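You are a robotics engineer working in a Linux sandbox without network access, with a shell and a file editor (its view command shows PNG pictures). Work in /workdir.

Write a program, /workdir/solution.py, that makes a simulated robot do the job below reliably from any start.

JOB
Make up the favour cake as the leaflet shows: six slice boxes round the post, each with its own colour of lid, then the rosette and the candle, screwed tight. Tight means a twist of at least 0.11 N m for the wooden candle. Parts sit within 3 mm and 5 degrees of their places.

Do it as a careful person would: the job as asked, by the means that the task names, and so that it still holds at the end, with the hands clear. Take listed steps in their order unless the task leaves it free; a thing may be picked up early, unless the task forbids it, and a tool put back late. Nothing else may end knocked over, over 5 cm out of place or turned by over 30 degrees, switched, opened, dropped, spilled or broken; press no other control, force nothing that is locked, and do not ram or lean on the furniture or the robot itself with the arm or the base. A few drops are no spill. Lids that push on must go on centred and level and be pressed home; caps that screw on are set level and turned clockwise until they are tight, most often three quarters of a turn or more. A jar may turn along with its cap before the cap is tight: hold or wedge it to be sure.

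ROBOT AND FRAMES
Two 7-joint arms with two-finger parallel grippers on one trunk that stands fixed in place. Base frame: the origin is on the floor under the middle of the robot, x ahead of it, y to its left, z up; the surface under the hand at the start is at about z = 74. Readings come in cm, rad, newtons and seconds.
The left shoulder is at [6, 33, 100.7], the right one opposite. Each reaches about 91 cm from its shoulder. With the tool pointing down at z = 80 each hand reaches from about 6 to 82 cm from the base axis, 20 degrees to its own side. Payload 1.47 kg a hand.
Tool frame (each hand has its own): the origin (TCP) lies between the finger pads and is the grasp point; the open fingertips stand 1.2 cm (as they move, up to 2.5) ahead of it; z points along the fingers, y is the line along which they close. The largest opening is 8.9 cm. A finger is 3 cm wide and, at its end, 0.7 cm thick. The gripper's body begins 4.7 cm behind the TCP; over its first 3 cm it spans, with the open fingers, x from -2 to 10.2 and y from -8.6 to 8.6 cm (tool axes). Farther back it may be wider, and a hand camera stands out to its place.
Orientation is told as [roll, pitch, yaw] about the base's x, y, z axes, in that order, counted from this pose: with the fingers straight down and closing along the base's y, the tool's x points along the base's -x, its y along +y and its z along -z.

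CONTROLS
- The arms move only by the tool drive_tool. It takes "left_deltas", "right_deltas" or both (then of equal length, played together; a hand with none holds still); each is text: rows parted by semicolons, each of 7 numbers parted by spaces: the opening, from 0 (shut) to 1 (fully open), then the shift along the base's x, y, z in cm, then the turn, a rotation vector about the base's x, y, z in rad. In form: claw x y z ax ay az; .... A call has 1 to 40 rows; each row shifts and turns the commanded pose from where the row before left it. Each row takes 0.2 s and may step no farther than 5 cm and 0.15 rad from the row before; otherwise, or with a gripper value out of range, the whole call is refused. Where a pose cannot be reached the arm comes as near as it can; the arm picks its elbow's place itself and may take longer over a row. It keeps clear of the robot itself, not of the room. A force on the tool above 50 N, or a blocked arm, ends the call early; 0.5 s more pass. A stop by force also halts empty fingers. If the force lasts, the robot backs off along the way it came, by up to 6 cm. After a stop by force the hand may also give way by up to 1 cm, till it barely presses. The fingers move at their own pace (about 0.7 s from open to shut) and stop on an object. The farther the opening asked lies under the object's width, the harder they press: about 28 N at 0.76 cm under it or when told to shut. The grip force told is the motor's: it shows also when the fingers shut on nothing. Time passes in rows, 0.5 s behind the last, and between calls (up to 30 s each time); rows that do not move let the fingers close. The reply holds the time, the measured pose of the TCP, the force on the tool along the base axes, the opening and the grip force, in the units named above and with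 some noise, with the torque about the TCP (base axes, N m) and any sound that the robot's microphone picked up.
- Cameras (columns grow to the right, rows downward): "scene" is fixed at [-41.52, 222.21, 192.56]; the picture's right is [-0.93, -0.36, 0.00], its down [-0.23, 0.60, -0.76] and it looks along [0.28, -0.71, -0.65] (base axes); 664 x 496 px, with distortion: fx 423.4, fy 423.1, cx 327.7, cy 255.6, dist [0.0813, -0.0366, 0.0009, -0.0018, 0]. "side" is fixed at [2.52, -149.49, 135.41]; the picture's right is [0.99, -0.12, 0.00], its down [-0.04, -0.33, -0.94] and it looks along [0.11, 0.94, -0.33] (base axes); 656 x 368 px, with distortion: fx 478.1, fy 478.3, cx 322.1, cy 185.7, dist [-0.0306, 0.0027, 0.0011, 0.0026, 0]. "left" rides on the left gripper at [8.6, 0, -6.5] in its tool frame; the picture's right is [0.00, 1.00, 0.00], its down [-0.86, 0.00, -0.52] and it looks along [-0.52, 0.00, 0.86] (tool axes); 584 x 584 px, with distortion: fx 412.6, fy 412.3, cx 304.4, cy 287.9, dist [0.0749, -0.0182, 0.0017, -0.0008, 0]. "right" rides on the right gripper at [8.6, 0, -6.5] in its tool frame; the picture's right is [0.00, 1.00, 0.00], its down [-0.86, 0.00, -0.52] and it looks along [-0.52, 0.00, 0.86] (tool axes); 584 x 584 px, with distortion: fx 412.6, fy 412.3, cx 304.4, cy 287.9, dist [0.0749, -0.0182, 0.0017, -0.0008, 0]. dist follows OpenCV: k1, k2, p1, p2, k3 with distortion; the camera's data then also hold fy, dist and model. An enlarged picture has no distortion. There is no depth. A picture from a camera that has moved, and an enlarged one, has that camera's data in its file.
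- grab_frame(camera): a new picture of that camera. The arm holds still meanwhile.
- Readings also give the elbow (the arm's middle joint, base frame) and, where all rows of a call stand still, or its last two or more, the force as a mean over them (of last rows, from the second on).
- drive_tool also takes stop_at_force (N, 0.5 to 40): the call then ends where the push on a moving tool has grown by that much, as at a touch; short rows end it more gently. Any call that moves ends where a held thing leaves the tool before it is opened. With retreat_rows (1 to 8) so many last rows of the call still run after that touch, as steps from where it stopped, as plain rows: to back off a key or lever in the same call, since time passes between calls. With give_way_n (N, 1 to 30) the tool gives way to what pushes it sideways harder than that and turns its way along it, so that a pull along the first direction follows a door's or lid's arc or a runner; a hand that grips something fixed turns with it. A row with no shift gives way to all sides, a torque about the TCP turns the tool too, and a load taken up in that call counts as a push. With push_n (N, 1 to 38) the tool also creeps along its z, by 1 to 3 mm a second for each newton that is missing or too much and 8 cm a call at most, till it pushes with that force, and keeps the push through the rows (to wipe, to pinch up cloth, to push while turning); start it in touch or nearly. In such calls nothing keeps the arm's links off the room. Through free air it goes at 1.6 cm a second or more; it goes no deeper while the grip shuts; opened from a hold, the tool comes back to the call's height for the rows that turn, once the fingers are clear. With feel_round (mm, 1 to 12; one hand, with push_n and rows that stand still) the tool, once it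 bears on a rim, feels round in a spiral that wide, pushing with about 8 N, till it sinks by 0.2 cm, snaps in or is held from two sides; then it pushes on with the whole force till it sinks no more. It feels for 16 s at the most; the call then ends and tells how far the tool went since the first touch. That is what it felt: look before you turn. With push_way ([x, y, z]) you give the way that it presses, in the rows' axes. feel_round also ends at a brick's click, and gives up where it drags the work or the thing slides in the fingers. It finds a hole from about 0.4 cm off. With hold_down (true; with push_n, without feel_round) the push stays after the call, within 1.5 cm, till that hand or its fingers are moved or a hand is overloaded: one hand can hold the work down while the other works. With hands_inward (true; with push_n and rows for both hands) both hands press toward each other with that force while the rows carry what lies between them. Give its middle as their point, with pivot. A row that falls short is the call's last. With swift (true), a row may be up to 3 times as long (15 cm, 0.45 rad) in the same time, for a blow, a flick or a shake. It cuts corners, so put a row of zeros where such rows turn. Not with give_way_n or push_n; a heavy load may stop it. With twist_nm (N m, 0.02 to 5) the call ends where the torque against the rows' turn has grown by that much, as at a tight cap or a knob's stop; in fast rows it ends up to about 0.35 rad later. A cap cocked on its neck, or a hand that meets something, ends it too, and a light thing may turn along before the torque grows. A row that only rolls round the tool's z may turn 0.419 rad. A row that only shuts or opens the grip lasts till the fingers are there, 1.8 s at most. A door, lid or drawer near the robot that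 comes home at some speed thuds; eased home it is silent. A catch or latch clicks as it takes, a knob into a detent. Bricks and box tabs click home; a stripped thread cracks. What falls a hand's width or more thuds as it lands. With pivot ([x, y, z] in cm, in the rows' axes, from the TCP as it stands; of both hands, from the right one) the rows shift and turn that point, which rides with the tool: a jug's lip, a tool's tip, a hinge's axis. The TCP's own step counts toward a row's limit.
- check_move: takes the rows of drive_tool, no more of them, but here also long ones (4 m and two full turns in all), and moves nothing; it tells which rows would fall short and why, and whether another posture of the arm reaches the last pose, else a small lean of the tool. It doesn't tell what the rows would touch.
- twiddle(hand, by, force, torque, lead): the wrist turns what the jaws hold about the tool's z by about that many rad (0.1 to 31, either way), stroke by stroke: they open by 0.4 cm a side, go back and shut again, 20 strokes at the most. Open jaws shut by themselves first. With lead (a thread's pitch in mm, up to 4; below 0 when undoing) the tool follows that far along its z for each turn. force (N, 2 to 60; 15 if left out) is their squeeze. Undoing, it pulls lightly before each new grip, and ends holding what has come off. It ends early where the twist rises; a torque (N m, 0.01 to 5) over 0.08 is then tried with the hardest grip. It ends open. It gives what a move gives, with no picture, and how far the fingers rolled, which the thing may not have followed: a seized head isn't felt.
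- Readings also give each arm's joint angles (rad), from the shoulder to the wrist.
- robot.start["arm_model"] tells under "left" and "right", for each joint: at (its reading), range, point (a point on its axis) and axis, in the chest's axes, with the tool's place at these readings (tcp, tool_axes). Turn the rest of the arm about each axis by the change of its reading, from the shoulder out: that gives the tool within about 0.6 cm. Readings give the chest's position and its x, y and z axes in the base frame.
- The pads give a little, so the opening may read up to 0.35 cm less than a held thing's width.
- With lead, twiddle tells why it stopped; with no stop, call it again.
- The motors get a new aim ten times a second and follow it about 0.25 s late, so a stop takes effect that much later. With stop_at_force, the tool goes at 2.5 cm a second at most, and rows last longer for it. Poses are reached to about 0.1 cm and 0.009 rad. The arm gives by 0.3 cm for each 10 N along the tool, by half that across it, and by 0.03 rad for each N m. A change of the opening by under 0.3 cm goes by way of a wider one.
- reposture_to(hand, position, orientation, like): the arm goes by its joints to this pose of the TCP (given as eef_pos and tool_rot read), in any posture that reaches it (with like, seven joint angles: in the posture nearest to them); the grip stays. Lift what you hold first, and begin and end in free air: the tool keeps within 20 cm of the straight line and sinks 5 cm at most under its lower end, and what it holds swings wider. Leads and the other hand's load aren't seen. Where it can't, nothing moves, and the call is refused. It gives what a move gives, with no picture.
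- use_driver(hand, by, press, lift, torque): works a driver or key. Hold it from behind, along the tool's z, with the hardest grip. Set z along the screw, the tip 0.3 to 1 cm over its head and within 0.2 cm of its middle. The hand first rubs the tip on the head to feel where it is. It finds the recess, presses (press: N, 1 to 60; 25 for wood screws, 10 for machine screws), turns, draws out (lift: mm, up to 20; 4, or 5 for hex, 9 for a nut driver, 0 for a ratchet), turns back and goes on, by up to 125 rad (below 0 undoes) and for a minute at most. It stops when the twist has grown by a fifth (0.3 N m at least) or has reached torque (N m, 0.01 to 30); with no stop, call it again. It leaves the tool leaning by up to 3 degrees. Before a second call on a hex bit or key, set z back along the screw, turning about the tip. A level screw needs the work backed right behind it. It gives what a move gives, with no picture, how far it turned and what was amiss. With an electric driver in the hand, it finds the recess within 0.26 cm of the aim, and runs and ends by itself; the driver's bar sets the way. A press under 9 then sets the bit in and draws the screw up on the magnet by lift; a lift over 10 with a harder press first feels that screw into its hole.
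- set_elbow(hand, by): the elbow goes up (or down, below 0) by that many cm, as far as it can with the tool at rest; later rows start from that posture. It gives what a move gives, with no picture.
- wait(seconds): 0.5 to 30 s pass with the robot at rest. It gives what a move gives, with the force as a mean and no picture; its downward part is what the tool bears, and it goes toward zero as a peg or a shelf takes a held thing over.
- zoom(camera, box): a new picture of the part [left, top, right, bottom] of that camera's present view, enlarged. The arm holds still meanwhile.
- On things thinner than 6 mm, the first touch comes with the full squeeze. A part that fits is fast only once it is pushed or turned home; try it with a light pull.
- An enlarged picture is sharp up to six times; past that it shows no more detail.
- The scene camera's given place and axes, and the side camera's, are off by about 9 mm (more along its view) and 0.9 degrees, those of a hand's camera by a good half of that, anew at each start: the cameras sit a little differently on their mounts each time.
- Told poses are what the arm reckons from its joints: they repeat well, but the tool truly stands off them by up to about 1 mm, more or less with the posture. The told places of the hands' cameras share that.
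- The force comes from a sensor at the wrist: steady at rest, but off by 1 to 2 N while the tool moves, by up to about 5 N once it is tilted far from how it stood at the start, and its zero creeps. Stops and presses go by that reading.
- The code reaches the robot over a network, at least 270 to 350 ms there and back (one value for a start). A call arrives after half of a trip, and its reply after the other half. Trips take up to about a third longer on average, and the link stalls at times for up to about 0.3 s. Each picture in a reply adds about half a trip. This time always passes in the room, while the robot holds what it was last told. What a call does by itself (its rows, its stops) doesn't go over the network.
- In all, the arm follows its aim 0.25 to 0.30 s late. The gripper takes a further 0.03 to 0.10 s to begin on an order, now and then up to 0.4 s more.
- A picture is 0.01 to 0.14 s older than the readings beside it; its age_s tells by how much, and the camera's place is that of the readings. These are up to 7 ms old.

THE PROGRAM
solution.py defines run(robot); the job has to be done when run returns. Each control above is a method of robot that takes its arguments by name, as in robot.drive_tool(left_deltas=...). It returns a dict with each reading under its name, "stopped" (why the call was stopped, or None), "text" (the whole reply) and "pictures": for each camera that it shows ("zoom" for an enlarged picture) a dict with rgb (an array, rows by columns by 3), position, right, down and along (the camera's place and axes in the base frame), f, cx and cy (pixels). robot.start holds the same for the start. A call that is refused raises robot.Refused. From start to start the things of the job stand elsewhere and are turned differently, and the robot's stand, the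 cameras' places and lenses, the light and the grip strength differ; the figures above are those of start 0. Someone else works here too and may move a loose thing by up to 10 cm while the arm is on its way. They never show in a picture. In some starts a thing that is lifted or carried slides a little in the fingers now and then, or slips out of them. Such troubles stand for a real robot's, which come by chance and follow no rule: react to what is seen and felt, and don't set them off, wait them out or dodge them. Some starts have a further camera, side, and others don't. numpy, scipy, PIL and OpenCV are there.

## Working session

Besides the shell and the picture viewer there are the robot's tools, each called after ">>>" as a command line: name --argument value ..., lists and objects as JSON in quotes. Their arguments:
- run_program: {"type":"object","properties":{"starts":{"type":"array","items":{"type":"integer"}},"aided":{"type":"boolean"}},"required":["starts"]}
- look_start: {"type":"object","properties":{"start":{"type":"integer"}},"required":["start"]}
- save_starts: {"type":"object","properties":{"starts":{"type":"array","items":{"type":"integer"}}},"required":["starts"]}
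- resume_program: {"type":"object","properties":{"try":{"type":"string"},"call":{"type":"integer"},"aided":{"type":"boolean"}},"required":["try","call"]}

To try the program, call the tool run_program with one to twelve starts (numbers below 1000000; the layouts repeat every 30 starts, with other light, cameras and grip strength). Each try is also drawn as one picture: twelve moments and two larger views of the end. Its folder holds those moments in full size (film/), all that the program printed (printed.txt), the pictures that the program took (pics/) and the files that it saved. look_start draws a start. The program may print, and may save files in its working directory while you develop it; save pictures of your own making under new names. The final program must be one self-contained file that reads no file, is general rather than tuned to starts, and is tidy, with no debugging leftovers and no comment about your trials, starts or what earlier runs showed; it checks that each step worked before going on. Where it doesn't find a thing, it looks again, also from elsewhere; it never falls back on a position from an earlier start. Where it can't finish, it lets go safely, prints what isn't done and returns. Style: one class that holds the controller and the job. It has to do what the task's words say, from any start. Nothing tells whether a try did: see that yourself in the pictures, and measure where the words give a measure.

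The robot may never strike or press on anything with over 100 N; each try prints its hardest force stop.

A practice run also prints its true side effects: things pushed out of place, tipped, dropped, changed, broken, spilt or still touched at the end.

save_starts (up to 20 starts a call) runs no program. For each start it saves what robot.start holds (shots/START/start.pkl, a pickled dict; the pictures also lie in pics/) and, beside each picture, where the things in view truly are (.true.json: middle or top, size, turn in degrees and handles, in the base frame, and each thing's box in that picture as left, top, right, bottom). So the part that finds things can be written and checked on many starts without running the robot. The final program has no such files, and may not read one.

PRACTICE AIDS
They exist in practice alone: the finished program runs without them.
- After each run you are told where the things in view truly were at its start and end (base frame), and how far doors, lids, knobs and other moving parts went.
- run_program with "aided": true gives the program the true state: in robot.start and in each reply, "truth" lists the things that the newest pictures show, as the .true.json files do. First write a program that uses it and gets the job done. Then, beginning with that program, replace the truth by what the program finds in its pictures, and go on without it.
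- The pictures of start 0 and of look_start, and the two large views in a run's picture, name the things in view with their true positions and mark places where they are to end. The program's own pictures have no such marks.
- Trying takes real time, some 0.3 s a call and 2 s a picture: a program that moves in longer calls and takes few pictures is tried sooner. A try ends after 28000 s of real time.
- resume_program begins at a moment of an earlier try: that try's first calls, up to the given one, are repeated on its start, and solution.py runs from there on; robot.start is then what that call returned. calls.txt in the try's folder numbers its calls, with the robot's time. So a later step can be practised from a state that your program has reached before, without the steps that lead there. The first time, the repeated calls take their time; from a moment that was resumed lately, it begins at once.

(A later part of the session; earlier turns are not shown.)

```bash
cd /workdir && cat dev/src/c_vision.py
```

```text
    # ---------------------------------------------------------------- pictures

    def look(self):
        """Take a picture with the working hand's camera, free of distortion and colour cast."""
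        hand = self.hand
        picture = self.robot.grab_frame(camera=hand)["pictures"][hand]
        focal, centre = 1.05 * picture["f"], np.array([picture["cx"], picture["cy"]])
        lens, ideal = (np.array([[fx, 0, centre[0]], [0, fy, centre[1]], [0, 0, 1]]) for fx, fy in
                       ((picture["f"], picture.get("fy", picture["f"])), (focal, focal)))
        rgb = cv2.undistort(picture["rgb"], lens, np.array(picture.get("dist", np.zeros(5))),
                            None, ideal).astype(np.float32)
        glare = rgb.max(2) > 249
        cloth = rgb[(rgb[..., 2] > 1.25 * rgb[..., 0]) & (rgb[..., 2] > rgb[..., 1])
                    & (rgb[..., 1] > 60)]
        if len(cloth) > 0.3 * glare.size or hand not in self.colour_gain:
            cast = np.median(tone(cloth), 0) - tone(RGB[0]) if len(cloth) else np.zeros(3)
            self.colour_gain[hand] = np.exp(-np.array([cast[0], 0, cast[1]], np.float32))
        axes = np.array([picture["right"], picture["down"], picture["along"]]).T
        told = frame(picture["position"], rotation=Rotation.from_matrix(axes).as_matrix())
        fingers = Record(kind="fingers", colour=None, pose=self.tool(),
                         mesh=finger_mesh(round(self.width(), 1)))
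        return Record(hand=hand, told=told, focal=focal, centre=centre, fingers=fingers,
                      rgb=cv2.GaussianBlur(rgb * self.colour_gain[hand], (0, 0), 0.6),
                      glare=glare, size=np.array(glare.shape[::-1]), likeness=None)

    def camera(self, view):
        return view.told @ self.camera_error[view.hand]

    def project(self, view, points):
        local = apply(inv(self.camera(view)), points)
        depth = np.maximum(local[..., 2:], 0.1)
        return view.centre + view.focal * local[..., :2] / depth, depth[..., 0]

    def rays(self, view, pixels):
        flat = (pixels - view.centre) / view.focal
        return np.c_[flat, np.ones(len(flat))] @ self.camera(view)[:3, :3].T

    def spot_at(self, view, pixel, height):
        """The point seen at a pixel if it lies at this height."""
        eye, ray = self.camera(view)[:3, 3], self.rays(view, np.array([pixel]))[0]
        return eye + ray * (height - eye[2]) / min(ray[2], -0.05)

    @staticmethod
    def within(view, pixels, margin=3):
        return ((pixels >= margin) & (pixels < view.size - 1 - margin)).all(-1)

    def cast(self, view, pixels, parts):
        """What these parts would show at each pixel: depth, surface, colour and which part."""
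        eye, rays = self.camera(view)[:3, 3], self.rays(view, pixels)
        depth, owner = np.full(len(rays), np.inf), np.full(len(rays), -1)
        surface, upward = np.zeros(len(rays), int), np.ones(len(rays))
        directions = unit(rays)
        for number, part in enumerate(parts):
            mesh, toward = part.mesh, middle(part) - eye
            near = np.flatnonzero(toward @ toward - (directions @ toward) ** 2 < mesh.radius ** 2)
            quads = mesh.quads - apply(inv(part.pose), eye)
            levels = (quads[:, 0] * mesh.normals).sum(1)
            front = np.flatnonzero(levels < 0)
            if not len(near) or not len(front):
                continue
            local = rays[near] @ part.pose[:3, :3]
            walls = np.cross(quads[front], np.roll(quads[front], -1, 1))
            inside = np.all([local @ walls[:, side].T <= 1e-9 for side in range(4)], 0)
            reach = levels[front] / np.minimum(local @ mesh.normals[front].T, -1e-9)
            reach = np.where(inside, reach, np.inf)
            nearer = reach.min(1) < depth[near]
            hit, face = near[nearer], front[reach.argmin(1)[nearer]]
            depth[hit], owner[hit] = reach.min(1)[nearer], number
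            surface[hit] = np.where(mesh.surfaces[face] == SURFACE["own"],
                                    SURFACE[part.colour or "own"], mesh.surfaces[face])
            upward[hit] = mesh.normals[face] @ part.pose[2, :3]
        colour = RGB[surface] * (0.65 + 0.35 * upward[:, None])
        return Record(depth=depth, owner=owner, surface=surface, colour=colour)

    @staticmethod
    def likeness(view):
        """How well each pixel of the picture, at half size, suits each surface (0 to 1)."""
        if view.likeness is None:
            rgb = cv2.blur(view.rgb, (2, 2))[::2, ::2]
            seen, known = tone(rgb)[..., :2], tone(RGB)[:, :2]
            strength = norm(known, axis=1)
            leeway = 0.045 + 0.15 * strength + 2.5 / (rgb.mean(2)[..., None] + 10)
            leeway[..., [SURFACE["cloth"], SURFACE["wax"]]] -= 0.02
            leeway[..., SURFACE["grey"]] += 0.05
            along = seen @ unit(known).T
            nearest = np.clip(along, np.minimum(0.85 * strength, 0.25 + 0.2 * strength), 1.15 * strength)
            miss = (seen ** 2).sum(2, keepdims=True) - 2 * along * nearest + nearest ** 2
            like = np.exp(-0.5 * miss / leeway ** 2)
            like[..., RGB.max(1) >= 140] *= np.clip(rgb.max(2)[..., None] / 20 - 1.6, 0, 1)
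            like[view.glare[::2, ::2, None] & (RGB[:, 0] > 200) & (like < 0.7)] = 0.7
            like[..., SURFACE["own"]] = like[..., [SURFACE[name] for name in COLOURS]].max(-1)
            view.likeness = like.astype(np.float32)
        return view.likeness

    def stencil(self, view, group, cells=30):
        """A grid of pixels over a group of parts and a rim round it, with what each would show."""
        corners = np.concatenate([apply(part.pose, part.mesh.corners) for part in group])
        pixels = self.project(view, corners)[0]
        step = np.sqrt(np.ptp(pixels, axis=0).prod()) / cells
        grid = np.stack(np.meshgrid(*(np.arange(low - 2 * step, high + 2.5 * step, step) for
                                      low, high in zip(pixels.min(0), pixels.max(0)))), -1)
        shown = self.cast(view, grid.reshape(-1, 2), group)
        covered = (shown.owner >= 0).reshape(grid.shape[:2]).astype(np.uint8)
        keep = cv2.dilate(covered, np.ones((5, 5), np.uint8)).ravel() > 0
        return grid.reshape(-1, 2)[keep], shown.surface[keep], shown.depth[keep]

    @staticmethod
    def shares(surfaces):
        """Weights that let the small surfaces of a part count beside its large ones."""
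        weights = np.bincount(surfaces)[surfaces] ** -0.5
        return weights / weights.sum()

    def appraise(self, view, group, others):
        """What share of a group is in sight, and how well the colours there suit it."""
        pixels, surfaces, depth = self.stencil(view, group)
        rest = self.cast(view, pixels, others + [view.fingers])
        body = np.isfinite(depth)
        seen = body & self.within(view, pixels) & (rest.depth > depth)
        if seen.sum() < 10:
            return 0.0, 0.0
        x, y = (pixels[seen] / 2).astype(int).T
        suits = self.likeness(view)[y, x, surfaces[seen]]
        return seen.sum() / body.sum(), float(suits @ self.shares(surfaces[seen]))

    def colour_of(self, view, part, others):
        """A slice's colour by the hue of its coloured faces; None if too little of them shows."""
        if part.kind not in ("box", "lid"):
            return None
        pixels, surfaces, depth = self.stencil(view, [new_part(part.kind, part.pose)], 50)
        own = ((surfaces == SURFACE["own"]) & self.within(view, pixels)
               & (self.cast(view, pixels, others + [view.fingers]).depth > depth))
        x, y = pixels[own].astype(int).T
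        tints = tone(view.rgb[y, x])[:, :2]
        tints = tints[tints @ unit(np.array([1.0, -0.8])) > 0.03]
        if len(tints) < 20:
            return None
        return max(COLOURS, key=lambda name: unit(tone(RGB[SURFACE[name]])[:2]) @ tints.mean(0))

    # ---------------------------------------------------------------- measuring

    def edges(self, view, group, others, count):
        """Points on a group's visible edges, each with the change of colour expected across it."""
        eye, ends = self.camera(view)[:3, 3], []
        for part in group:
            mesh = part.mesh
            toward = apply(inv(part.pose), eye) - mesh.quads[:, 0]
            facing = ((toward * mesh.normals).sum(1) > 0)[mesh.sides].sum(1)
            ends.append(apply(part.pose, mesh.ends[(facing == 1) | (facing == 2) & mesh.sharp]))
        ends = np.concatenate(ends)
        runs = np.diff(self.project(view, ends)[0], axis=1)[:, 0]
        lengths = norm(runs, axis=1)
        totals = np.cumsum(lengths)
        marks = np.arange(1, totals[-1], np.clip(totals[-1] / count, 2.5, 12))
        which = np.searchsorted(totals, marks)
        share = ((totals[which] - marks) / lengths[which])[:, None]
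        points = ends[which, 0] * share + ends[which, 1] * (1 - share)
        pixels, depth = self.project(view, points)
        across = unit(runs[which]) @ [[0, 1], [-1, 0]]
        scene = group + others + [view.fingers]
        keep = self.within(view, pixels, 6)
        keep[keep] = self.cast(view, pixels[keep], scene).depth > depth[keep] - 0.1
        points, pixels, depth, across = points[keep], pixels[keep], depth[keep], across[keep]
        left, right = (self.cast(view, pixels + side * across, scene) for side in (-1.6, 1.6))
        change = tone(right.colour) - tone(left.colour)
        keep = (norm(change, axis=1) > 0.07) & (np.maximum(left.owner, right.owner) < len(scene) - 1)
        return Record(points=points[keep], pixels=pixels[keep], depth=depth[keep],
                      across=across[keep], change=change[keep],
                      trust=np.clip(norm(change[keep], axis=1) / 0.3, 0, 1))

    @staticmethod
    def crossings(view, edges, reach):
        """The edges in the picture beside each expected one: their offsets and how well they suit."""
        steps = np.arange(-reach - 3, reach + 4)
        lines = edges.pixels[:, None] + steps[:, None] * edges.across[:, None]
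        along = edges.across[:, None] @ np.array([[0, 1.2], [-1.2, 0]])
        rgb = np.mean([cv2.remap(view.rgb, (lines + side * along).astype(np.float32), None,
                                 cv2.INTER_LINEAR, borderMode=cv2.BORDER_REPLICATE)
                       for side in (-1, 0, 1)], 0)
        slope = norm(rgb[:, 4:-2] - rgb[:, 2:-4], axis=2)
        slope = np.pad(slope, ((0, 0), (1, 1)), constant_values=np.inf)
        before, peak, after = slope[:, :-2], slope[:, 1:-1], slope[:, 2:]
        tones = tone(rgb)
        change = tones[:, 5:-1] - tones[:, 1:-5]
        expected = edges.change[:, None]
        suits = (np.clip(2 * (unit(change) * unit(expected)).sum(2) - 0.4, 0, 1)
                 * np.clip(norm(change, axis=2) / (0.3 * norm(expected, axis=2) + 0.03), 0, 1)
                 * ((peak > before) & (peak >= after)) * np.clip(peak / 10, 0, 1))
        with np.errstate(invalid="ignore", divide="ignore"):
            offsets = steps[3:-3] + np.nan_to_num((after - before) / (4 * peak - 2 * after - 2 * before))
        best = np.argsort(-suits, 1)[:, :2 + reach // 5]
        return np.take_along_axis(offsets, best, 1), np.take_along_axis(suits, best, 1)

    def best_shift(self, effect, offsets, suits, reach):
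        """Search among the likely motions for the one that puts most edges on their crossings."""
        trials = np.r_[np.zeros((1, 6)), 1.2 * self.random.standard_normal((1500, 6))]
        rows, steps = np.arange(len(effect)), np.arange(-reach - 1, reach + 2)
        for blur in np.geomspace(max(reach / 5, 1.6), 1.2, 5):
            table = (suits[:, None] * np.exp(-0.5 * ((steps[:, None] - offsets[:, None]) / blur) ** 2))
            table = table.max(2) * (np.abs(steps) <= reach)
            columns = np.clip(np.rint(trials @ effect.T).astype(int) + reach + 1, 0, len(steps) - 1)
            scores = 80 * table[rows, columns].mean(1) - 0.5 * (trials ** 2).sum(1)
            best = trials[np.argsort(-scores)[:40]]
            stiffness = 2 * np.eye(6) + 6 * effect.T @ effect / len(effect) / blur ** 2
            jitter = self.random.standard_normal((1200, 6)) @ np.linalg.cholesky(inv(stiffness)).T
            trials = np.r_[best, np.tile(best, (30, 1)) + jitter]
        return best[0]

    def fit(self, view, group, others, axes, doubt):
        """Move a rigid group of parts till its edges lie on those in the picture.

        doubt tells how far it may be off along and about the given axes. The result holds the
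        motion, the share of edges found, the share in sight and how well the colours suit.
        """
        camera, doubt = self.camera(view), np.array(doubt, float)
        amount, support = np.zeros(6), 0.0
        for stage in range(3):
            motion = axes @ pose_of(amount * doubt) @ inv(axes)
            edges = self.edges(view, shifted(group, motion), others, 300 + 100 * len(group))
            if len(edges.points) < 12:
                return Record(motion=motion, support=0.0, seen=0.0, suits=0.0, score=0.0)
            sideways = np.c_[edges.across, -((edges.pixels - view.centre) * edges.across).sum(1)
                             / view.focal] @ camera[:3, :3].T * (view.focal / edges.depth[:, None])
            lever = edges.points - (motion @ axes)[:3, 3]
            effect = np.c_[sideways @ axes[:3, :3], np.cross(lever, sideways) @ axes[:3, :3]] * doubt
            reach = int(np.clip(2.5 * np.percentile(norm(effect, axis=1), 80), 5, 45)) if stage == 0 else 5
            offsets, suits = self.crossings(view, edges, reach)
            suits *= edges.trust[:, None] / edges.trust.mean()
            step = self.best_shift(effect, offsets, suits, reach) if stage == 0 else np.zeros(6)
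            for blur in (2.0, 1.5, 1.2, 1.2):
                weights = suits * np.exp(-0.5 * ((offsets - (effect @ step)[:, None]) / blur) ** 2)
                target = offsets[np.arange(len(offsets)), weights.argmax(1)]
                weights = weights.max(1)
                pull = effect.T * weights * 40 / len(weights)
                step = np.linalg.solve(pull @ effect + np.eye(6), pull @ target - amount)
            amount, support = amount + step, float(weights.mean())
        motion = axes @ pose_of(amount * doubt) @ inv(axes)
        seen, suits = self.appraise(view, shifted(group, motion), others)
        return Record(motion=motion, support=support, seen=seen, suits=suits,
                      score=np.sqrt(support * suits))

    def fit_resting(self, view, group, others, shift, swing):
        """Fit parts that rest on something and may have been shifted and turned there."""
        return self.fit(view, group, others, frame(middle(group[0])),
                        (shift, shift, 0.03, 0.003, 0.003, swing))

    def fit_loose(self, view, part, others, shift, swing):
        """Fit a resting part; a slice is then tried with each of its corners as the blunt one."""
        first = best = self.fit_resting(view, [part], others, shift, swing)
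        if part.kind in ("box", "lid") and first.score > 0.4:
            centre = first.motion @ part.pose @ frame((SLICE_MIDDLE, 0, 0))
            for angle in around(3)[1:]:
                twin = centre @ frame(yaw=angle) @ inv(centre) @ first.motion
                fit = self.fit_resting(view, shifted([part], twin), others, 0.08, 0.02)
                fit.motion = fit.motion @ twin
                best = fit if fit.support > best.support else best
        return best

    # ---------------------------------------------------------------- finding

    def known(self, *without):
        """The parts whose places are known."""
        parts = self.cake + self.loose + ([self.held] if self.held else [])
        return [part for part in parts if not any(part is other for other in without)]

    def covered(self, view, parts):
        """Which pixels of the picture, at half size, show these parts or lie next to them."""
        x, y = np.meshgrid(*(np.linspace(2, size - 3, size // 6) for size in view.size))
        hit = self.cast(view, np.c_[x.ravel(), y.ravel()], parts).owner >= 0
        mask = cv2.dilate(hit.reshape(x.shape).astype(np.uint8), np.ones((3, 3), np.uint8))
        return cv2.resize(mask, self.likeness(view).shape[1::-1]) > 0

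    def foreign(self, view):
        """Which pixels of the picture, at half size, show something other than the cloth."""
        like = self.likeness(view)
        mask = ((like[..., SURFACE["cloth"]] < 0.08) & (like[..., SURFACE["wax"]] < 0.3)).astype(np.uint8)
        return cv2.morphologyEx(mask, cv2.MORPH_CLOSE, np.ones((3, 3), np.uint8)) > 0

    def match_at(self, view, seed, like, group, turns):
        """The best way to lay a group of parts on the picture near a pixel: score and motion."""
        lead = group[0]
        mark = apply(lead.pose, MARK[lead.kind])
        spot = self.spot_at(view, seed, mark[2])
        span = (0.5 if lead.kind == "candle" else 0.45 * lead.mesh.radius) * view.focal / self.project(view, spot)[1]
        shifts = np.array(list(product(np.linspace(-span, span, 11), repeat=2)))
        best = (0.0, None)
        for yaw in turns:
            pixels, surfaces, _ = self.stencil(view, shifted(group, frame(spot, yaw) @ frame(-mark)), 18)
            x, y = np.clip((pixels + shifts[:, None]) / 2 + 1, 0, np.array(like.shape[1::-1]) - 1).astype(int).T
            scores = self.shares(surfaces) @ like[y, x, surfaces[:, None]]
            if scores.max() > best[0]:
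                place = self.spot_at(view, seed + shifts[scores.argmax()], mark[2])
                best = (scores.max(), frame(place, yaw) @ frame(-mark))
        return best

    def discover(self, view, models, others, least_seen=0.6):
        """Yield (group, fit) for whatever in the picture is one of the models and is not known."""
        others = list(others)
        unknown = self.covered(view, others + [view.fingers])
        like = np.where(unknown[..., None], 0.45, self.likeness(view))
        like = np.pad(like, ((1, 1), (1, 1), (0, 0)), constant_values=0.45)
        blobs = (self.foreign(view) & ~unknown).astype(np.uint8)
        thickest = 1.15 * max(group[0].mesh.radius for group, _ in models)
        for _ in range(40):
            depth = cv2.distanceTransform(blobs, cv2.DIST_L2, 5)
            y, x = np.unravel_index(depth.argmax(), depth.shape)
            seed = np.array([2.0 * x, 2.0 * y])
            scale = view.focal / 2 / self.project(view, self.spot_at(view, seed, self.table))[1]
            if depth[y, x] < max(1.5, 0.02 * thickest * scale):
                return
            found = []
            for group, turns in models if depth[y, x] < thickest * scale else []:
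                score, motion = self.match_at(view, seed, like, group, turns)
                if score > 0.55:
                    found.append(self.confirm(view, shifted(group, motion), others))
            group, fit = max(found, key=lambda pair: pair[1].score, default=(None, None))
            cv2.circle(blobs, (int(x), int(y)), int(1.3 * depth[y, x] + 0.8 * scale), 0, -1)
            if fit and fit.score > GOOD_FIT and fit.seen > least_seen:
                others += group
                blobs[self.covered(view, group)] = 0
                yield group, fit

    def confirm(self, view, group, others):
        """Measure a group that has been roughly matched, and tell the colour of a new slice."""
        lead = group[0]
        lead.colour = lead.colour or self.colour_of(view, lead, others)
        if lead.kind == "board":
            fit = self.fit_resting(view, group, others, 0.7, 0.07)
        else:
            fit = self.fit_loose(view, lead, others, 0.35, 0.12)
        group = shifted(group, fit.motion)
        group[0].colour = self.colour_of(view, group[0], others)
        return group, fit
```

```bash
cd /workdir && cat dev/src/d_world.py
```

```text
    # ---------------------------------------------------------------- keeping track

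    def missing(self):
        """The kinds of part of which fewer are known than the cake needs."""
        have = [(part.kind, part.colour) for part in self.known()]
        return sorted({kind for kind, colour, count in STOCK if have.count((kind, colour)) < count})

    def forget(self, part):
        self.loose = [other for other in self.loose if other is not part]

    def move_cake(self, motion):
        """Shift the cake by a measured motion, keeping it flat on the table."""
        pose = motion @ self.cake[0].pose
        pose = frame((*pose[:2, 3], self.table), heading(pose))
        for part in self.cake:
            part.pose = pose @ part.seat

    def locate_cake(self, view):
        """Measure the cake where it was last seen, else look for it in the whole picture."""
        others = self.known(*self.cake)
        fit = self.fit_resting(view, self.cake, others, 0.3, 0.03)
        if fit.score > GOOD_FIT:
            self.move_cake(fit.motion)
            return True
        turns = wrap(around(36)) if len(self.cake) > 1 else TURNS["board"] - np.pi / 6
        for group, _ in self.discover(view, [(self.cake, turns)], others, least_seen=0.3):
            self.move_cake(group[0].pose @ inv(self.cake[0].pose))
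            return True
        return False

    def review(self, view):
        """Strike the loose parts that a picture shows to be gone, and add those that it shows new."""
        for part in self.loose:
            if self.within(view, self.project(view, middle(part))[0]):
                seen, suits = self.appraise(view, [part], self.known(part))
                if seen > 0.7 and suits < 0.4:
                    self.forget(part)
        models = [([new_part(kind, frame((0, 0, self.table)))], TURNS[kind])
                  for kind in self.missing()]
        if models:
            self.loose += [group[0] for group, _ in self.discover(view, models, self.known())]
        self.chart(view)

    def chart(self, view):
        """Add a picture to the map of how tall the things are that stand about beside the parts."""
        cells = np.stack(np.indices(MAP_SHAPE), -1).reshape(-1, 2)
        ground = np.c_[MAP_CORNER + (cells + 0.5) * MAP_CELL, np.full(len(cells), self.table)]
        pixels, depth = self.project(view, ground)
        shown = np.flatnonzero(self.within(view, pixels) & (depth < 55))
        x, y = (pixels[shown] / 2).astype(int).T
        like = self.likeness(view)[y, x]
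        clear = ~self.covered(view, [view.fingers])[y, x]
        self.free.flat[shown] |= clear & (like[:, SURFACE["cloth"]] > 0.3)
        self.pale.flat[shown] |= clear & (like[:, SURFACE["white"]] > 0.4)
        for part in self.known():
            self.free.flat[distance(part, ground + [0, 0, 0.2]) < 2] = True
        square = lambda side: np.ones((side, side), np.uint8)
        taken = cv2.morphologyEx((~self.free).astype(np.uint8), cv2.MORPH_OPEN, square(3))
        leaflet = taken & cv2.morphologyEx(self.pale.astype(np.uint8), cv2.MORPH_CLOSE, square(7))
        leaflet = taken & cv2.dilate(cv2.morphologyEx(leaflet, cv2.MORPH_OPEN, square(11)), square(5))
        heights = 4.0 * taken
        for row in range(1, MAP_SHAPE[0]):
            slope = np.clip(heights[row - 1] + 1.75 * MAP_CELL, 3, 25)
            heights[row] = np.where(leaflet[row], slope, heights[row])
        self.heights = cv2.dilate(heights, square(3))

    def overview(self, x, y):
        """Look straight down on a place of the table, as nearly as a hand can."""
        stays = self.hand is not None and y * SIDE[self.hand] > -8
        self.take_over(self.hand if stays else HANDS[int(y < 0)])
        self.opening[self.hand] = FULL_OPENING
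        self.travel(self.looking_down(np.clip(x, 34, 78), np.clip(y, -54, 54)))
        return self.look()

    @staticmethod
    def looking_down(x, y):
        rotation = pointing(np.pi, CAMERA_TILT)
        return frame([x, y, SURVEY_HEIGHT] - rotation @ CAMERA_PLACE, rotation=rotation)

    def survey(self, offset=0.0):
        """Yield pictures that cover the table."""
        for hand in HANDS[::-1] if self.hand == HANDS[1] else HANDS:
            for x, y in SURVEY:
                yield self.overview(x - offset, (y + offset) * SIDE[hand])

    def search(self, spot):
        """Look round a place till the cake and all parts are known, then all over the table."""
        x, y = spot[:2]
        for dx, dy in ((-3, 0), (-10, 10), (4, -10)):
            self.take_stock(self.overview(x + dx, y + dy))
            if not self.missing():
                return

    def search_all(self, wanted):
        for offset in (0, 7):
            for view in self.survey(offset):
                self.take_stock(view)
                if wanted():
                    return

    def take_stock(self, view):
        if self.appraise(view, self.cake, self.loose)[0] > 0.5:
            self.locate_cake(view)
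        self.review(view)

    def get_to_know_the_table(self):
        """Find the board, true up both cameras on it, then find the parts and what stands about."""
        views, model = [], ([new_part("board", frame((0, 0, self.table)))], TURNS["board"])
        for offset in (0, 7):
            views += self.survey(offset)
            found = [pair for view in views for pair in self.discover(view, [model], [])]
            if found:
                break
        else:
            raise RuntimeError("the cake board is nowhere to be seen")
        board = max(found, key=lambda pair: pair[1].score * pair[1].seen)[0][0]
        board.pose = frame(board.pose[:3, 3], (heading(board.pose) + 2) % (np.pi / 3) - 2)
        board.seat, self.cake = np.eye(4), [board]
        for view in views:
            self.chart(view)
        for hand in (self.hand, HANDS[self.hand == HANDS[0]]):
            self.take_over(hand)
            self.calibrate()
        self.free[:] = self.pale[:] = False
        for view in views:
            self.review(view)

    def calibrate(self):
        """Find how the working hand's camera truly sits, from views of the board all round."""
        board = self.cake[0]
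        for _ in range(2):
            shots = []
            for swing, away in ((0, 36), (1.5, 23), (0, 21), (-1.5, 23), (0.8, 28), (-0.8, 28)):
                pose = self.viewpoint(board.pose[:3, 3], swing, away)
                if pose is None or len(shots) == 4:
                    continue
                self.travel(pose)
                view, group = self.look(), [board]
                for doubt in ((0.8, 0.8, 0.5, 0.015, 0.015, 0.03), (0.3, 0.3, 0.5, 0.03, 0.03, 0.02)):
                    fit = self.fit(view, group, [], group[0].pose, doubt)
                    group = shifted(group, fit.motion)
                if fit.score < GOOD_FIT:
                    self.locate_cake(view)
                    continue
                shots.append((view.told, inv(self.camera(view)) @ group[0].pose))
                misfit = self.solve_camera(shots)
            if len(shots) > 2 and misfit < 4:
                return
        raise RuntimeError(f"the {self.hand} camera's pictures of the board do not agree")

    def solve_camera(self, shots):
        """Set the camera's error and the board's place so that all shots agree; give the misfit."""
        board = self.cake[0]

        def misfits(values):
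            pose = board.pose @ frame((*values[6:8], values[9]), values[8])
            gaps = [twist_of(inv(pose) @ told @ pose_of(values[:6]) @ seen) for told, seen in shots]
            return np.r_[(np.array(gaps) / [0.05, 0.05, 0.08, 0.005, 0.005, 0.004]).ravel(),
                         values[:3] / 0.5, values[3:6] / 0.012, values[9] / 0.03]

        solved = least_squares(misfits, np.zeros(10))
        self.camera_error[self.hand] = pose_of(solved.x[:6])
        self.move_cake(board.pose @ frame((*solved.x[6:8], 0), solved.x[8]) @ inv(board.pose))
        return np.abs(solved.fun[:-7]).max()

    def viewpoint(self, spot, swing, away):
        """A free pose in reach from which the camera sees a spot, swung round from straight on."""
        yaw = self.bearing(self.hand, spot) + np.pi + swing
        for lean in (0.1, 0.3, CAMERA_TILT, 0.75):
            rotation = pointing(yaw, lean)
            sight = rotation @ [-np.sin(CAMERA_TILT - 0.12), 0, np.cos(CAMERA_TILT - 0.12)]
            pose = frame(spot - away * sight - rotation @ CAMERA_PLACE, rotation=rotation)
            points = apply(pose, hand_points(FULL_OPENING))
            if self.slack(self.hand, pose) > 1 and self.clearance(points, self.known()) > 2.5:
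                return pose
        return None
```

```bash
cd /workdir && cat dev/src/e_motion.py
```

```text
    # ---------------------------------------------------------------- moving

    def reading(self, name):
        return self.state[f"{self.hand}_{name}"]

    def width(self):
        return self.reading("grip_width")

    def tool(self):
        rotation = Rotation.from_euler("xyz", self.reading("tool_rot")).as_matrix()
        return frame(self.reading("eef_pos"), rotation=rotation @ TOOL_DOWN)

    @staticmethod
    def bearing(hand, place):
        return np.arctan2(*(place - SHOULDER[hand])[1::-1])

    def coordinates(self, hand, pose, roll=0.0):
        """A pose as place, lean and yaw, with the yaw counted the way that the wrist can turn."""
        rotation = pose[:3, :3] @ TOOL_DOWN
        lean = unit(np.array([-rotation[1, 2], rotation[0, 2], 0])) * tilt(rotation)
        usual = self.bearing(hand, pose[:3, 3]) + SIDE[hand] * (np.pi + roll - 0.25)
        return np.r_[pose[:3, 3], lean[:2], usual + wrap(heading(turn(-lean) @ rotation) - usual)]

    def slack(self, hand, pose):
        """How far a pose is within the arm's reach and the wrist's range; below zero if outside."""
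        wrist = apply(pose, (0, 0, -24.7)) - SHOULDER[hand]
        along = wrist @ pose[:3, 2]
        reach = 64 - np.hypot(along, np.sqrt(wrist @ wrist - along ** 2) - 7.6)
        yaw = SIDE[hand] * (self.coordinates(hand, pose)[5] - self.bearing(hand, pose[:3, 3]))
        return min(reach, 10 * (yaw - 0.3), 10 * (2 * np.pi - 0.8 - yaw), SIDE[hand] * pose[1, 3] + 28)

    def poses_along(self, path, step, swing=0.14):
        """The poses from the tool's present one through those of a path, in even steps."""
        marks = [self.coordinates(self.hand, self.tool(), self.reading("joint angles")[6])]
        for pose in path:
            start, end = marks[-1], self.coordinates(self.hand, pose)
            way = end - start
            count = int(max(norm(way[:3]) / step, (norm(way[3:5]) + abs(way[5])) / swing) + 0.98)
            marks += list(np.linspace(start, end, count + 1)[1:])
        marks = np.array(marks)
        poses = np.tile(np.eye(4), (len(marks), 1, 1))
        poses[:, :3, 3] = marks[:, :3]
        poses[:, :3, :3] = (turn(np.c_[marks[:, 3:5], np.zeros(len(marks))])
                            @ turn(marks[:, 5:] * [0, 0, 1]) @ TOOL_DOWN)
        return poses

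    def drive(self, rows, **options):
        """Send rows to the working hand; tell why they were stopped, if they were."""
        claw = self.opening[self.hand] / FULL_OPENING
        for first in range(0, len(rows), 40):
            text = "; ".join(" ".join(f"{value:.5f}" for value in (claw, *row))
                             for row in rows[first:first + 40])
            self.state = self.robot.drive_tool(**{f"{self.hand}_deltas": text}, **options)
            if self.held:
                self.held.pose = self.tool() @ inv(self.grasp)
            if self.state["stopped"]:
                break
        return self.state["stopped"]

    def move(self, *path, step=4.0, **options):
        """Move along a path; tell whether the tool got to its end."""
        for _ in range(3):
            poses = self.poses_along(path, step)
            turns = Rotation.from_matrix(poses[1:, :3, :3] @ poses[:-1, :3, :3].transpose(0, 2, 1)
                                         ).as_rotvec() if len(poses) > 1 else np.zeros((0, 3))
            if self.drive([*np.c_[np.diff(poses[:, :3, 3], axis=0), turns], np.zeros(6)], **options):
                return False
            miss, path = twist_of(inv(path[-1]) @ self.tool()), path[-1:]
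            if norm(miss[:3]) < 0.13 and norm(miss[3:]) < 0.012 or norm(miss[:3]) > 3:
                break
        return norm(miss[:3]) < 0.3 and norm(miss[3:]) < 0.03

    def creep(self, *path, force=4.0, step=0.5):
        """Move slowly and stop at a touch; tell whether the tool got to the end untouched."""
        return self.move(*path, step=step, stop_at_force=force)

    def grip(self, opening):
        self.opening[self.hand] = opening
        self.drive([np.zeros(6)] * 2)

    def clearance(self, points, parts):
        """The least gap from the points to the parts, the table and what else stands on it."""
        x, y = np.clip((points[:, :2] - MAP_CORNER) // MAP_CELL, 0, np.array(MAP_SHAPE) - 1).astype(int).T
        above = points[:, 2] - self.table
        least = np.where(self.heights[x, y] > 0, above - self.heights[x, y], 3 * above).min()
        for part in parts:
            near = ((points - middle(part)) ** 2).sum(1) < (part.mesh.radius + 3) ** 2
            if near.any():
                least = min(least, distance(part, points[near]).min())
        return least

    def travel(self, goal):
        """Go to a pose by the lowest way that is clear, nearer to the robot if need be."""
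        start, parts = self.tool(), self.known(self.held)
        points = np.r_[hand_points(round(self.width(), 1)),
                       hand_points(round(self.opening[self.hand] or self.width(), 1))]
        if self.held:
            points = np.r_[points, apply(inv(self.grasp), self.held.mesh.points)]
        best = (-np.inf, None)
        for rise, back in sorted(product(range(0, 30), (0, 10, 20)), key=lambda way: way[0] + 0.7 * way[1]):
            level = min(start[2, 3], goal[2, 3]) + rise
            first, last = (raised(pose, max(0, level - pose[2, 3])) for pose in (start, goal))
            inner = [frame((-np.clip(pose[0, 3] - 40, 0, back), 0, 0)) @ pose for pose in (first, last)]
            path = [first, *inner, last]
            poses = self.poses_along(path, 1.5, 0.12)
            poses = poses[np.argmax(poses[:, 2, 3] > first[2, 3] - 0.05):]
            swept = points @ poses[:, :3, :3].transpose(0, 2, 1) + poses[:, None, :3, 3]
            gap = self.clearance(swept.reshape(-1, 3), parts)
            if gap > best[0] + 0.05 and min(self.slack(self.hand, pose) for pose in (first, last)) > min(
                    -1, self.slack(self.hand, start) - 1):
                best = (gap, path)
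                if gap > 1.5:
                    break
        if best[0] < 0.3:
            raise RuntimeError("there is no clear way for the hand")
        return self.move(*best[1], goal, step=3.0 if self.held else 4.5)

    def park(self):
        self.opening[self.hand] = FULL_OPENING
        self.travel(self.looking_down(PARK[0], PARK[1] * SIDE[self.hand]))

    def take_over(self, hand):
        """Make this the working hand, with the other one out of its way."""
        if hand != self.hand:
            self.hand = HANDS[hand == HANDS[0]]
            self.park()
            self.hand = hand

    # ---------------------------------------------------------------- planning

    @staticmethod
    @lru_cache(None)
    def grasps(kind):
        """The ways to hold a part, as poses of the tool in its frame, the plainest first."""
        found = []
        for lean in np.radians([0, 10, -10, 20, -20, 30, -30, 40, -40, 48, -48]):
            slant = abs(np.sin(lean))
            if kind == "box":
                aside = -1.2 * np.sin(lean)
                sites = [((SLICE_MIDDLE + 2.345 * np.cos(wall), 2.345 * np.sin(wall), 2 + 0.9 * slant),
                          wall + side * np.pi / 2, 0.5 * bool(wall))
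                         for wall in around(3) for side in (1, -1)]
            else:
                aside = 0 if kind == "candle" else -np.clip(2.5 * lean, -0.9, 0.9)
                x, z = {"lid": (1, 1.75), "rosette": (0, 0.5), "candle": (0, 1.8)}[kind]
                sites = [((x, 0, z + (1.55 - abs(aside)) * slant), yaw, 0) for yaw in around(24)]
            for place, yaw, cost in sites:
                rotation = pointing(yaw, lean)
                pose = frame(place - rotation @ [aside, 0, fingertip(HELD_WIDTH[kind])], rotation=rotation)
                found.append(Record(pose=pose, lean=abs(lean), cost=cost + 10 * abs(lean)))
        return sorted(found, key=lambda grasp: grasp.cost)

    def margin(self, hand, part, pose):
        """How safely a hand can come to a pose and leave it again; below zero if it cannot."""
        slack = min(self.slack(hand, pose), self.slack(hand, raised(pose, 7)))
        if slack < 0:
            return slack
        points = hand_points(OPEN_WIDTH[part.kind])
        swept = np.concatenate([apply(pose, points - [0, 0, back]) for back in (0, 0.7, 3, 6)])
        return min(slack / 3 + 0.1, self.clearance(swept, self.known(part)) - 0.3, 1.2)

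    def plan(self, part, goals, most_lean):
        """The best hand, grasp and goal to take a part to one of the goals, or None."""
        best = None
        for grasp, hand in product(self.grasps(part.kind), HANDS):
            start = part.pose @ grasp.pose
            cost = (grasp.cost + 0.01 * norm(start[:3, 3] - SHOULDER[hand]) + 0.2 * (hand != self.hand)
                    + 2 * sum(hand == other and norm(start - pose) < 2 for other, pose in self.failed))
            if grasp.lean > most_lean or best and cost > best.cost:
                continue
            first = self.margin(hand, part, start)
            for number, goal in enumerate(goals if first >= 0 else []):
                end = goal @ grasp.pose
                swing = abs(self.coordinates(hand, end)[5] - self.coordinates(hand, start)[5])
                total = cost + 0.15 * swing + 0.03 * norm(end[:3, 3] - start[:3, 3]) + 1.2 - first
                if best and total > best.cost:
                    continue
                last = self.margin(hand, part, end)
                if last >= 0 and (not best or total + 1.2 - last < best.cost):
                    best = Record(hand=hand, grasp=grasp.pose, goal=number, cost=total + 1.2 - last)
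        return best

    def free_spots(self, part):
        """Open places on the cloth where a part could stand in easy reach, the nearest first."""
        room = cv2.distanceTransform((self.heights == 0).astype(np.uint8), cv2.DIST_L2, 5) * MAP_CELL
        spots = []
        for x, y in product(range(32, 68, 3), range(-48, 49, 3)):
            spot = np.array([x, y, self.table])
            gap = min([room[tuple(((spot[:2] - MAP_CORNER) // MAP_CELL).astype(int))]] + [
                norm(spot - middle(other)) - other.mesh.radius for other in self.known(part)])
            if gap > part.mesh.radius + 1:
                spots.append((norm(spot - part.pose[:3, 3]) - 2 * min(gap - part.mesh.radius, 4), x, y))
        return [np.array([x, y, self.table]) for _, x, y in sorted(spots)]

    def plan_stopover(self, part, goals, most_lean):
        """A plan that sets a part down where it can be grasped afresh for one of the goals."""
        for spot in self.free_spots(part)[:20]:
            for yaw in heading(part.pose) + np.array([0, 0.7, -0.7, 1.5, -1.5, 2.3, -2.3]):
                stopover, start = frame(spot, yaw), part.pose
                part.pose = stopover
                onward = self.plan(part, goals, min(most_lean, 0.2))
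                part.pose = start
                plan = onward and self.plan(part, [stopover], np.pi)
                if plan:
                    return plan, stopover
        return None, None
```

```bash
cd /workdir && cat dev/src/f_job.py; cat dev/src/z_debug.py
```

```text
    # ---------------------------------------------------------------- handling

    def holding(self):
        return abs(self.width() - HELD_WIDTH[self.held.kind]) < 0.3

    def withdraw(self, way=HOVER):
        """Draw the hand back along its fingers."""
        self.move(self.tool() @ frame((0, 0, -way)), step=2.0)

    def release(self):
        """Open the fingers and draw them back; the part that they held is loose again."""
        part, self.held = self.held, None
        self.loose.append(part)
        self.grip(OPEN_WIDTH[part.kind])
        self.withdraw()
        return part

    def measure_held(self, view):
        """Measure how the held part sits in the fingers; tell whether it was seen there."""
        part = self.held
        if not self.holding():
            return False
        others, pads = self.known(part), self.tool() @ frame((0, 0, fingertip(self.width()) - 0.7))
        spin = {"box": 0.015, "lid": 0.03, "rosette": 0.1, "candle": 0.001}[part.kind]
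        best = self.fit(view, [part], others, pads, (0.05, 0.05, 0.05, 0.008, 0.01, spin))
        for doubt in ((0.15, 0.06, 0.4, 0.01, 0.08, 2 * spin), (0.5, 0.1, 0.8, 0.03, 0.3, 5 * spin)):
            fit = self.fit(view, [part], others, pads, doubt)
            if fit.support > best.support + 0.05:
                best = fit
            if best.score > 0.75:
                break
        if best.score < GOOD_FIT:
            return False
        part.pose = best.motion @ part.pose
        self.grasp = inv(part.pose) @ self.tool()
        return True

    def pick(self, part, plan):
        """Take a part up as planned; tell whether it is in the hand."""
        self.take_over(plan.hand)
        self.opening[self.hand] = OPEN_WIDTH[part.kind]
        planned = part.pose @ plan.grasp
        if not self.travel(planned @ frame((0, 0, -HOVER))):
            self.failed.append((self.hand, planned))
            return False
        view, others = self.look(), self.known(part)
        fit = self.fit_loose(view, part, others, 0.3, 0.06)
        if fit.score < GOOD_FIT:
            self.forget(part)
            self.review(view)
            return False
        part.pose, colour = fit.motion @ part.pose, part.colour
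        part.colour = self.colour_of(view, part, others) or colour
        self.review(view)
        pose = part.pose @ plan.grasp
        if part.colour != colour or norm(pose - planned) > 1.5 or self.margin(self.hand, part, pose) < -0.15:
            return False
        if self.move(pose @ frame((0, 0, -5)), step=2.0) and self.creep(pose):
            self.grip(0)
            self.forget(part)
            self.held, self.grasp = part, plan.grasp
            if self.holding() and self.move(raised(pose, 2.5), step=1.0) and self.measure_held(self.look()):
                return True
            self.creep(pose)
            self.release()
        else:
            self.failed.append((self.hand, planned))
            self.withdraw()
        self.forget(part)
        self.review(self.look())
        return False

    def put_down(self, goal):
        """Stand the held part on the table."""
        if self.travel(raised(goal, 2.5) @ self.grasp) and self.measure_held(self.look()):
            self.creep(raised(goal, -0.3) @ self.grasp, force=3.0, step=0.3)
            self.release().pose = goal
            return True
        return False

    def get_rid(self):
        """End a carry that went wrong: set the part down if it is still held, else look for it."""
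        part = self.held
        if self.width() > 0.3:
            self.move(raised(self.tool(), 3), step=1.0)
            for spot in self.free_spots(part):
                goals = [frame(spot, heading(part.pose) + yaw) for yaw in (0, 0.8, -0.8)]
                goals = [goal for goal in goals if self.margin(self.hand, part, goal @ self.grasp) > 0.2]
                if goals and self.travel(raised(goals[0], 3) @ self.grasp):
                    self.creep(raised(goals[0], -1) @ self.grasp, force=3.0, step=0.3)
                    break
                if self.width() < 0.3:
                    break
        self.forget(self.release())
        self.search(middle(part))

    def find_cake_again(self):
        """Look for the cake from higher up, with the part in the hand."""
        for _ in range(2):
            if self.move(raised(self.tool(), 8), step=2.0) and self.locate_cake(self.look()):
                return True
        return False

    def off_seat(self, part, seat):
        """How far a part is from a place on the cake: across, in height and in angle."""
        miss = inv(self.cake[0].pose @ seat) @ part.pose
        angle = norm(twist_of(miss)[3:]) if part.colour else tilt(miss)
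        return norm(miss[:2, 3]), abs(miss[2, 3]), angle

    def line_up(self, seat, offset, first):
        """Bring the held part to a place near its seat, correcting by sight."""
        part = self.held
        for _ in range(4):
            if not part.colour:
                seat[:3, :3] = turn([0, 0, heading(part.pose) - heading(self.cake[0].pose)]) if not first else seat[:3, :3]
            goal = self.cake[0].pose @ seat @ frame(offset) @ self.grasp
            if self.margin(self.hand, part, self.cake[0].pose @ seat @ self.grasp) < -0.3:
                return False
            if not (self.travel(goal) if first else self.creep(goal)):
                return False
            view = self.look()
            if not self.measure_held(view):
                return False
            if not self.locate_cake(view):
                if not self.find_cake_again():
                    return False
                return None
            across, height, angle = self.off_seat(part, seat @ frame(offset))
            if across < (0.6 if first else 0.06) and height < 0.3 and angle < (0.1 if first else 0.02):
                break
            if not first and across > 1:
                return None
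        return True

    def insert(self, seat):
        """Take the held part to its seat and press it home; tell whether it is there."""
        part = self.held
        far, near = WAY_IN[part.kind]
        for _ in range(4):
            lined_up = self.line_up(seat, far, True) and self.line_up(seat, near, False)
            if lined_up is False:
                return False
            if lined_up:
                home = self.cake[0].pose @ seat @ self.grasp
                self.creep(raised(home, min(near[2], 1.1)) if part.colour else raised(home, near[2]),
                           raised(home, -0.2), force=3.5, step=0.25)
                if part.kind == "lid" or self.tool()[2, 3] > home[2, 3] + 0.2:
                    self.creep(raised(home, -0.4), force=8.0, step=0.2)
                view = self.look()
                if not self.measure_held(view):
                    return False
                if self.locate_cake(view):
                    across, height, angle = self.off_seat(part, seat)
                    if across < 0.22 and height < 0.2 and angle < 0.06:
                        return True
                self.move(raised(self.tool(), near[2]), step=0.5)
        return False

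    def settle(self, step, part, seat, view):
        """Check by a picture that a part that was let go sits in its seat, and book it there."""
        if not self.locate_cake(view):
            return False
        others = self.known(part)
        part.pose = self.cake[0].pose @ seat
        fit = self.fit(view, [part], others, part.pose, (0.15, 0.15, 0.2, 0.03, 0.03, 0.04))
        part.pose = fit.motion @ part.pose
        across, height, angle = self.off_seat(part, seat)
        if fit.score < GOOD_FIT or across > 0.25 or height > 0.22 or angle > 0.07:
            return False
        part.pose = self.cake[0].pose @ seat
        part.pose = self.fit_resting(view, [part], others, 0.08, 0.02).motion @ part.pose
        placed = inv(self.cake[0].pose) @ part.pose
        part.seat = frame((*placed[:2, 3], seat[2, 3]), heading(placed))
        self.forget(part)
        self.cake.append(part)
        step.part = part
        return True

    # ---------------------------------------------------------------- the job

    def seats(self, step):
        """The poses on the board in which the part of a step may sit."""
        if step.kind == "box":
            return [frame(yaw=step.pocket * np.pi / 3) @ frame(SEAT["box"])]
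        if step.kind == "lid":
            box = next(other for other in self.steps if other.pocket == step.pocket).part
            return [box.seat @ frame(SEAT["lid"])]
        return [frame(SEAT[step.kind], yaw) for yaw in around(8)]

    def suitable(self, step):
        return [part for part in self.loose if (part.kind, part.colour) == (step.kind, step.colour)]

    def attempt(self, step):
        """Make one try at a step of the leaflet."""
        if not self.suitable(step):
            self.search_all(lambda: self.suitable(step))
        seats = self.seats(step)
        goals = [self.cake[0].pose @ seat for seat in seats]
        most_lean = 0.01 if step.kind == "candle" else 0.36
        plans = [(self.plan(part, goals, most_lean), part) for part in self.suitable(step)]
        plan, part = min((pair for pair in plans if pair[0]), key=lambda pair: pair[0].cost, default=(None, None))
        stopover = None
        for other in [] if plan else self.suitable(step):
            (plan, stopover), part = self.plan_stopover(other, goals, most_lean), other
            if plan:
                break
        if not plan:
            raise RuntimeError(f"no {name_of(step)} can be seen in reach")
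        if not self.pick(part, plan):
            if self.missing():
                self.search(middle(part))
        elif not (self.insert(seats[plan.goal]) if stopover is None else self.put_down(stopover)):
            self.get_rid()
        elif stopover is None:
            self.release()
            if not self.settle(step, part, seats[plan.goal], self.look()):
                self.forget(part)
                self.search(middle(part))

    def screw_candle(self):
        pass

    def run(self):
        try:
            self.get_to_know_the_table()
            for step in self.steps:
                while step.part is None:
                    step.tries += 1
                    if step.tries > TRIES:
                        raise RuntimeError(f"the {name_of(step)} would not go on")
                    self.attempt(step)
            self.screw_candle()
            self.park()
        except (RuntimeError, self.robot.Refused) as trouble:
            print(f"Stopped: {trouble}.")
        for step in self.steps:
            if step.part is None:
                print(f"Not done: the {name_of(step)}.")


def name_of(step):
    return f"{step.colour} {step.kind}" if step.colour else step.kind


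def run(robot):
    CakeMaker(robot).run()


import pickle, time, traceback, os
_LOG=open('log.txt','w',buffering=1)
def dprint(*a): print(*a,file=_LOG)
class Dbg(CakeMaker):
    def __init__(s, robot):
        super().__init__(robot); s.log=[]; s.tr=None; s.cpu=time.process_time()
    def say(s,*a): dprint('%6.1f c%-3d'%(s.state['time_s'],s.robot.n),*a)
    def truth(s):
        t=s.robot.last.get('truth')
        if t is None: return None
        t=t['things'] if isinstance(t,dict) else t
        return t
    def cmp(s,part):
        t=s.tr
        if not t: return ''
        c=[x for x in t if x['name'].split()[-1]==part.kind]
        if not c: return 'notruth'
        m=middle(part); x=min(c,key=lambda x:norm(np.array(x['centre'])-m))
        per={'board':60,'rosette':1e-3,'candle':1e-3}.get(part.kind,360)
        return '[%s err %s yaw %.1f tilt %.1f/%s]'%(x['name'][:5],(m-x['centre']).round(2),(np.degrees(heading(part.pose))-x['yaw']+per/2)%per-per/2,np.degrees(tilt(part.pose)),x['tilt'])
    def look(s):
        v=super().look(); s.tr=s.truth() or s.tr
        pic=dict(s.robot.last['pictures'][s.hand]); pic['rgb']=cv2.imencode('.png',pic['rgb'])[1]
        cp=lambda P:[dict(kind=p.kind,colour=p.colour,pose=p.pose.copy(),seat=p.seat) for p in P]
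        s.log.append(dict(name=traceback.extract_stack()[-2].name,n=s.robot.n,hand=s.hand,pic=pic,tool=s.tool(),width=s.width(),truth=s.truth(),cam=s.camera_error[s.hand].copy(),cake=cp(s.cake),loose=cp(s.loose),held=cp([s.held] if s.held else []),gain=s.colour_gain[s.hand],table=s.table))
        v.id=len(s.log)-1; s.say('look #%d'%v.id,s.log[-1]['name'],s.hand); return v
    def fit(s,view,group,others,axes,doubt):
        f=super().fit(view,group,others,axes,doubt); who=[x.name for x in traceback.extract_stack()[-6:-1]]
        if 'confirm' not in who: dprint('         fit %s%s sup %.2f suits %.2f seen %.2f d=%s'%(group[0].kind,'+%d'%(len(group)-1) if len(group)>1 else '',f.support,f.suits,f.seen,twist_of(inv(axes)@f.motion@axes).round(3).tolist()),s.cmp(shifted(group,f.motion)[0]))
        return f
    def discover(s,view,*a,**k):
        for g,f in super().discover(view,*a,**k):
            s.say('found in #%d'%view.id,g[0].kind,g[0].colour,g[0].pose[:3,3].round(1),'tilt %.0f sup %.2f suits %.2f seen %.2f'%(np.degrees(tilt(g[0].pose)),f.support,f.suits,f.seen),s.cmp(g[0])); yield g,f
    def drive(s,rows,**k):
        r=super().drive(rows,**k); snd=[l for l in s.state['text'].split('\n') if 'sound' in l.lower() or 'hear' in l.lower()]
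        s.say('drive',s.hand[0],len(rows),k or '',s.reading('eef_pos'),'F',s.reading('force'),'w',s.width(),('STOP '+r[:110]) if r else '',snd or ''); return r
    def move(s,*path,**k):
        r=super().move(*path,**k)
        if not r: s.say('MISS',(s.tool()[:3,3]-path[-1][:3,3]).round(2),'%.3f'%norm(twist_of(inv(path[-1])@s.tool())[3:]))
        return r
def _wrap(name,fmt):
    def f(s,*a,**k):
        t=time.process_time(); r=getattr(CakeMaker,name)(s,*a,**k); s.say(name.upper(),fmt(s,r,*a),'cpu %.1f'%(time.process_time()-t)); return r
    setattr(Dbg,name,f)
_wrap('solve_camera',lambda s,r,sh:'%d misfit %.1f %s %s'%(len(sh),r,twist_of(s.camera_error[s.hand]).round(3).tolist(),s.cmp(s.cake[0])))
_wrap('pick',lambda s,r,p,pl:'%s %s %s lean %.0f cost %.1f -> %s'%(p.colour,p.kind,pl.hand,np.degrees(np.pi-tilt(pl.grasp)),pl.cost,r))
for _n in('insert','put_down','get_rid','search','search_all','find_cake_again','screw_candle'): _wrap(_n,lambda s,r,*a:'-> %s missing %s'%(r,s.missing()))
_wrap('get_to_know_the_table',lambda s,r:'missing %s n=%d'%(s.missing(),len(s.loose)))
_wrap('plan_stopover',lambda s,r,*a:'%s'%(r[1][:3,3] if r[0] else None))
_wrap('settle',lambda s,r,st,p,seat,v:'%s %s off %s %s'%(name_of(st),r,np.round(s.off_seat(p,seat),3),s.cmp(p)))
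_wrap('off_seat_',lambda s,r,*a:'')
def _off(s,part,seat):
    r=CakeMaker.off_seat(s,part,seat); dprint('         off',np.round(r,3)); return r
Dbg.off_seat=_off
class Count:
    def __init__(s,r): s.r=r; s.n=0; s.start=r.start; s.Refused=r.Refused
    def __getattr__(s,name):
        def f(**k): s.n+=1; s.last=getattr(s.r,name)(**k); return s.last
        return f
def run(robot):
    j=Dbg(Count(robot))
    try: j.run()
    except Exception: traceback.print_exc(file=__import__('sys').stdout)
    finally:
        pickle.dump(dict(log=j.log,heights=j.heights,free=j.free,pale=j.pale),open('log.pkl','wb')); print(j.state['time_s'],'END cpu %.0f'%(time.process_time()-j.cpu),[st.tries for st in j.steps],[int(st.part is not None) for st in j.steps],j.tight)
```

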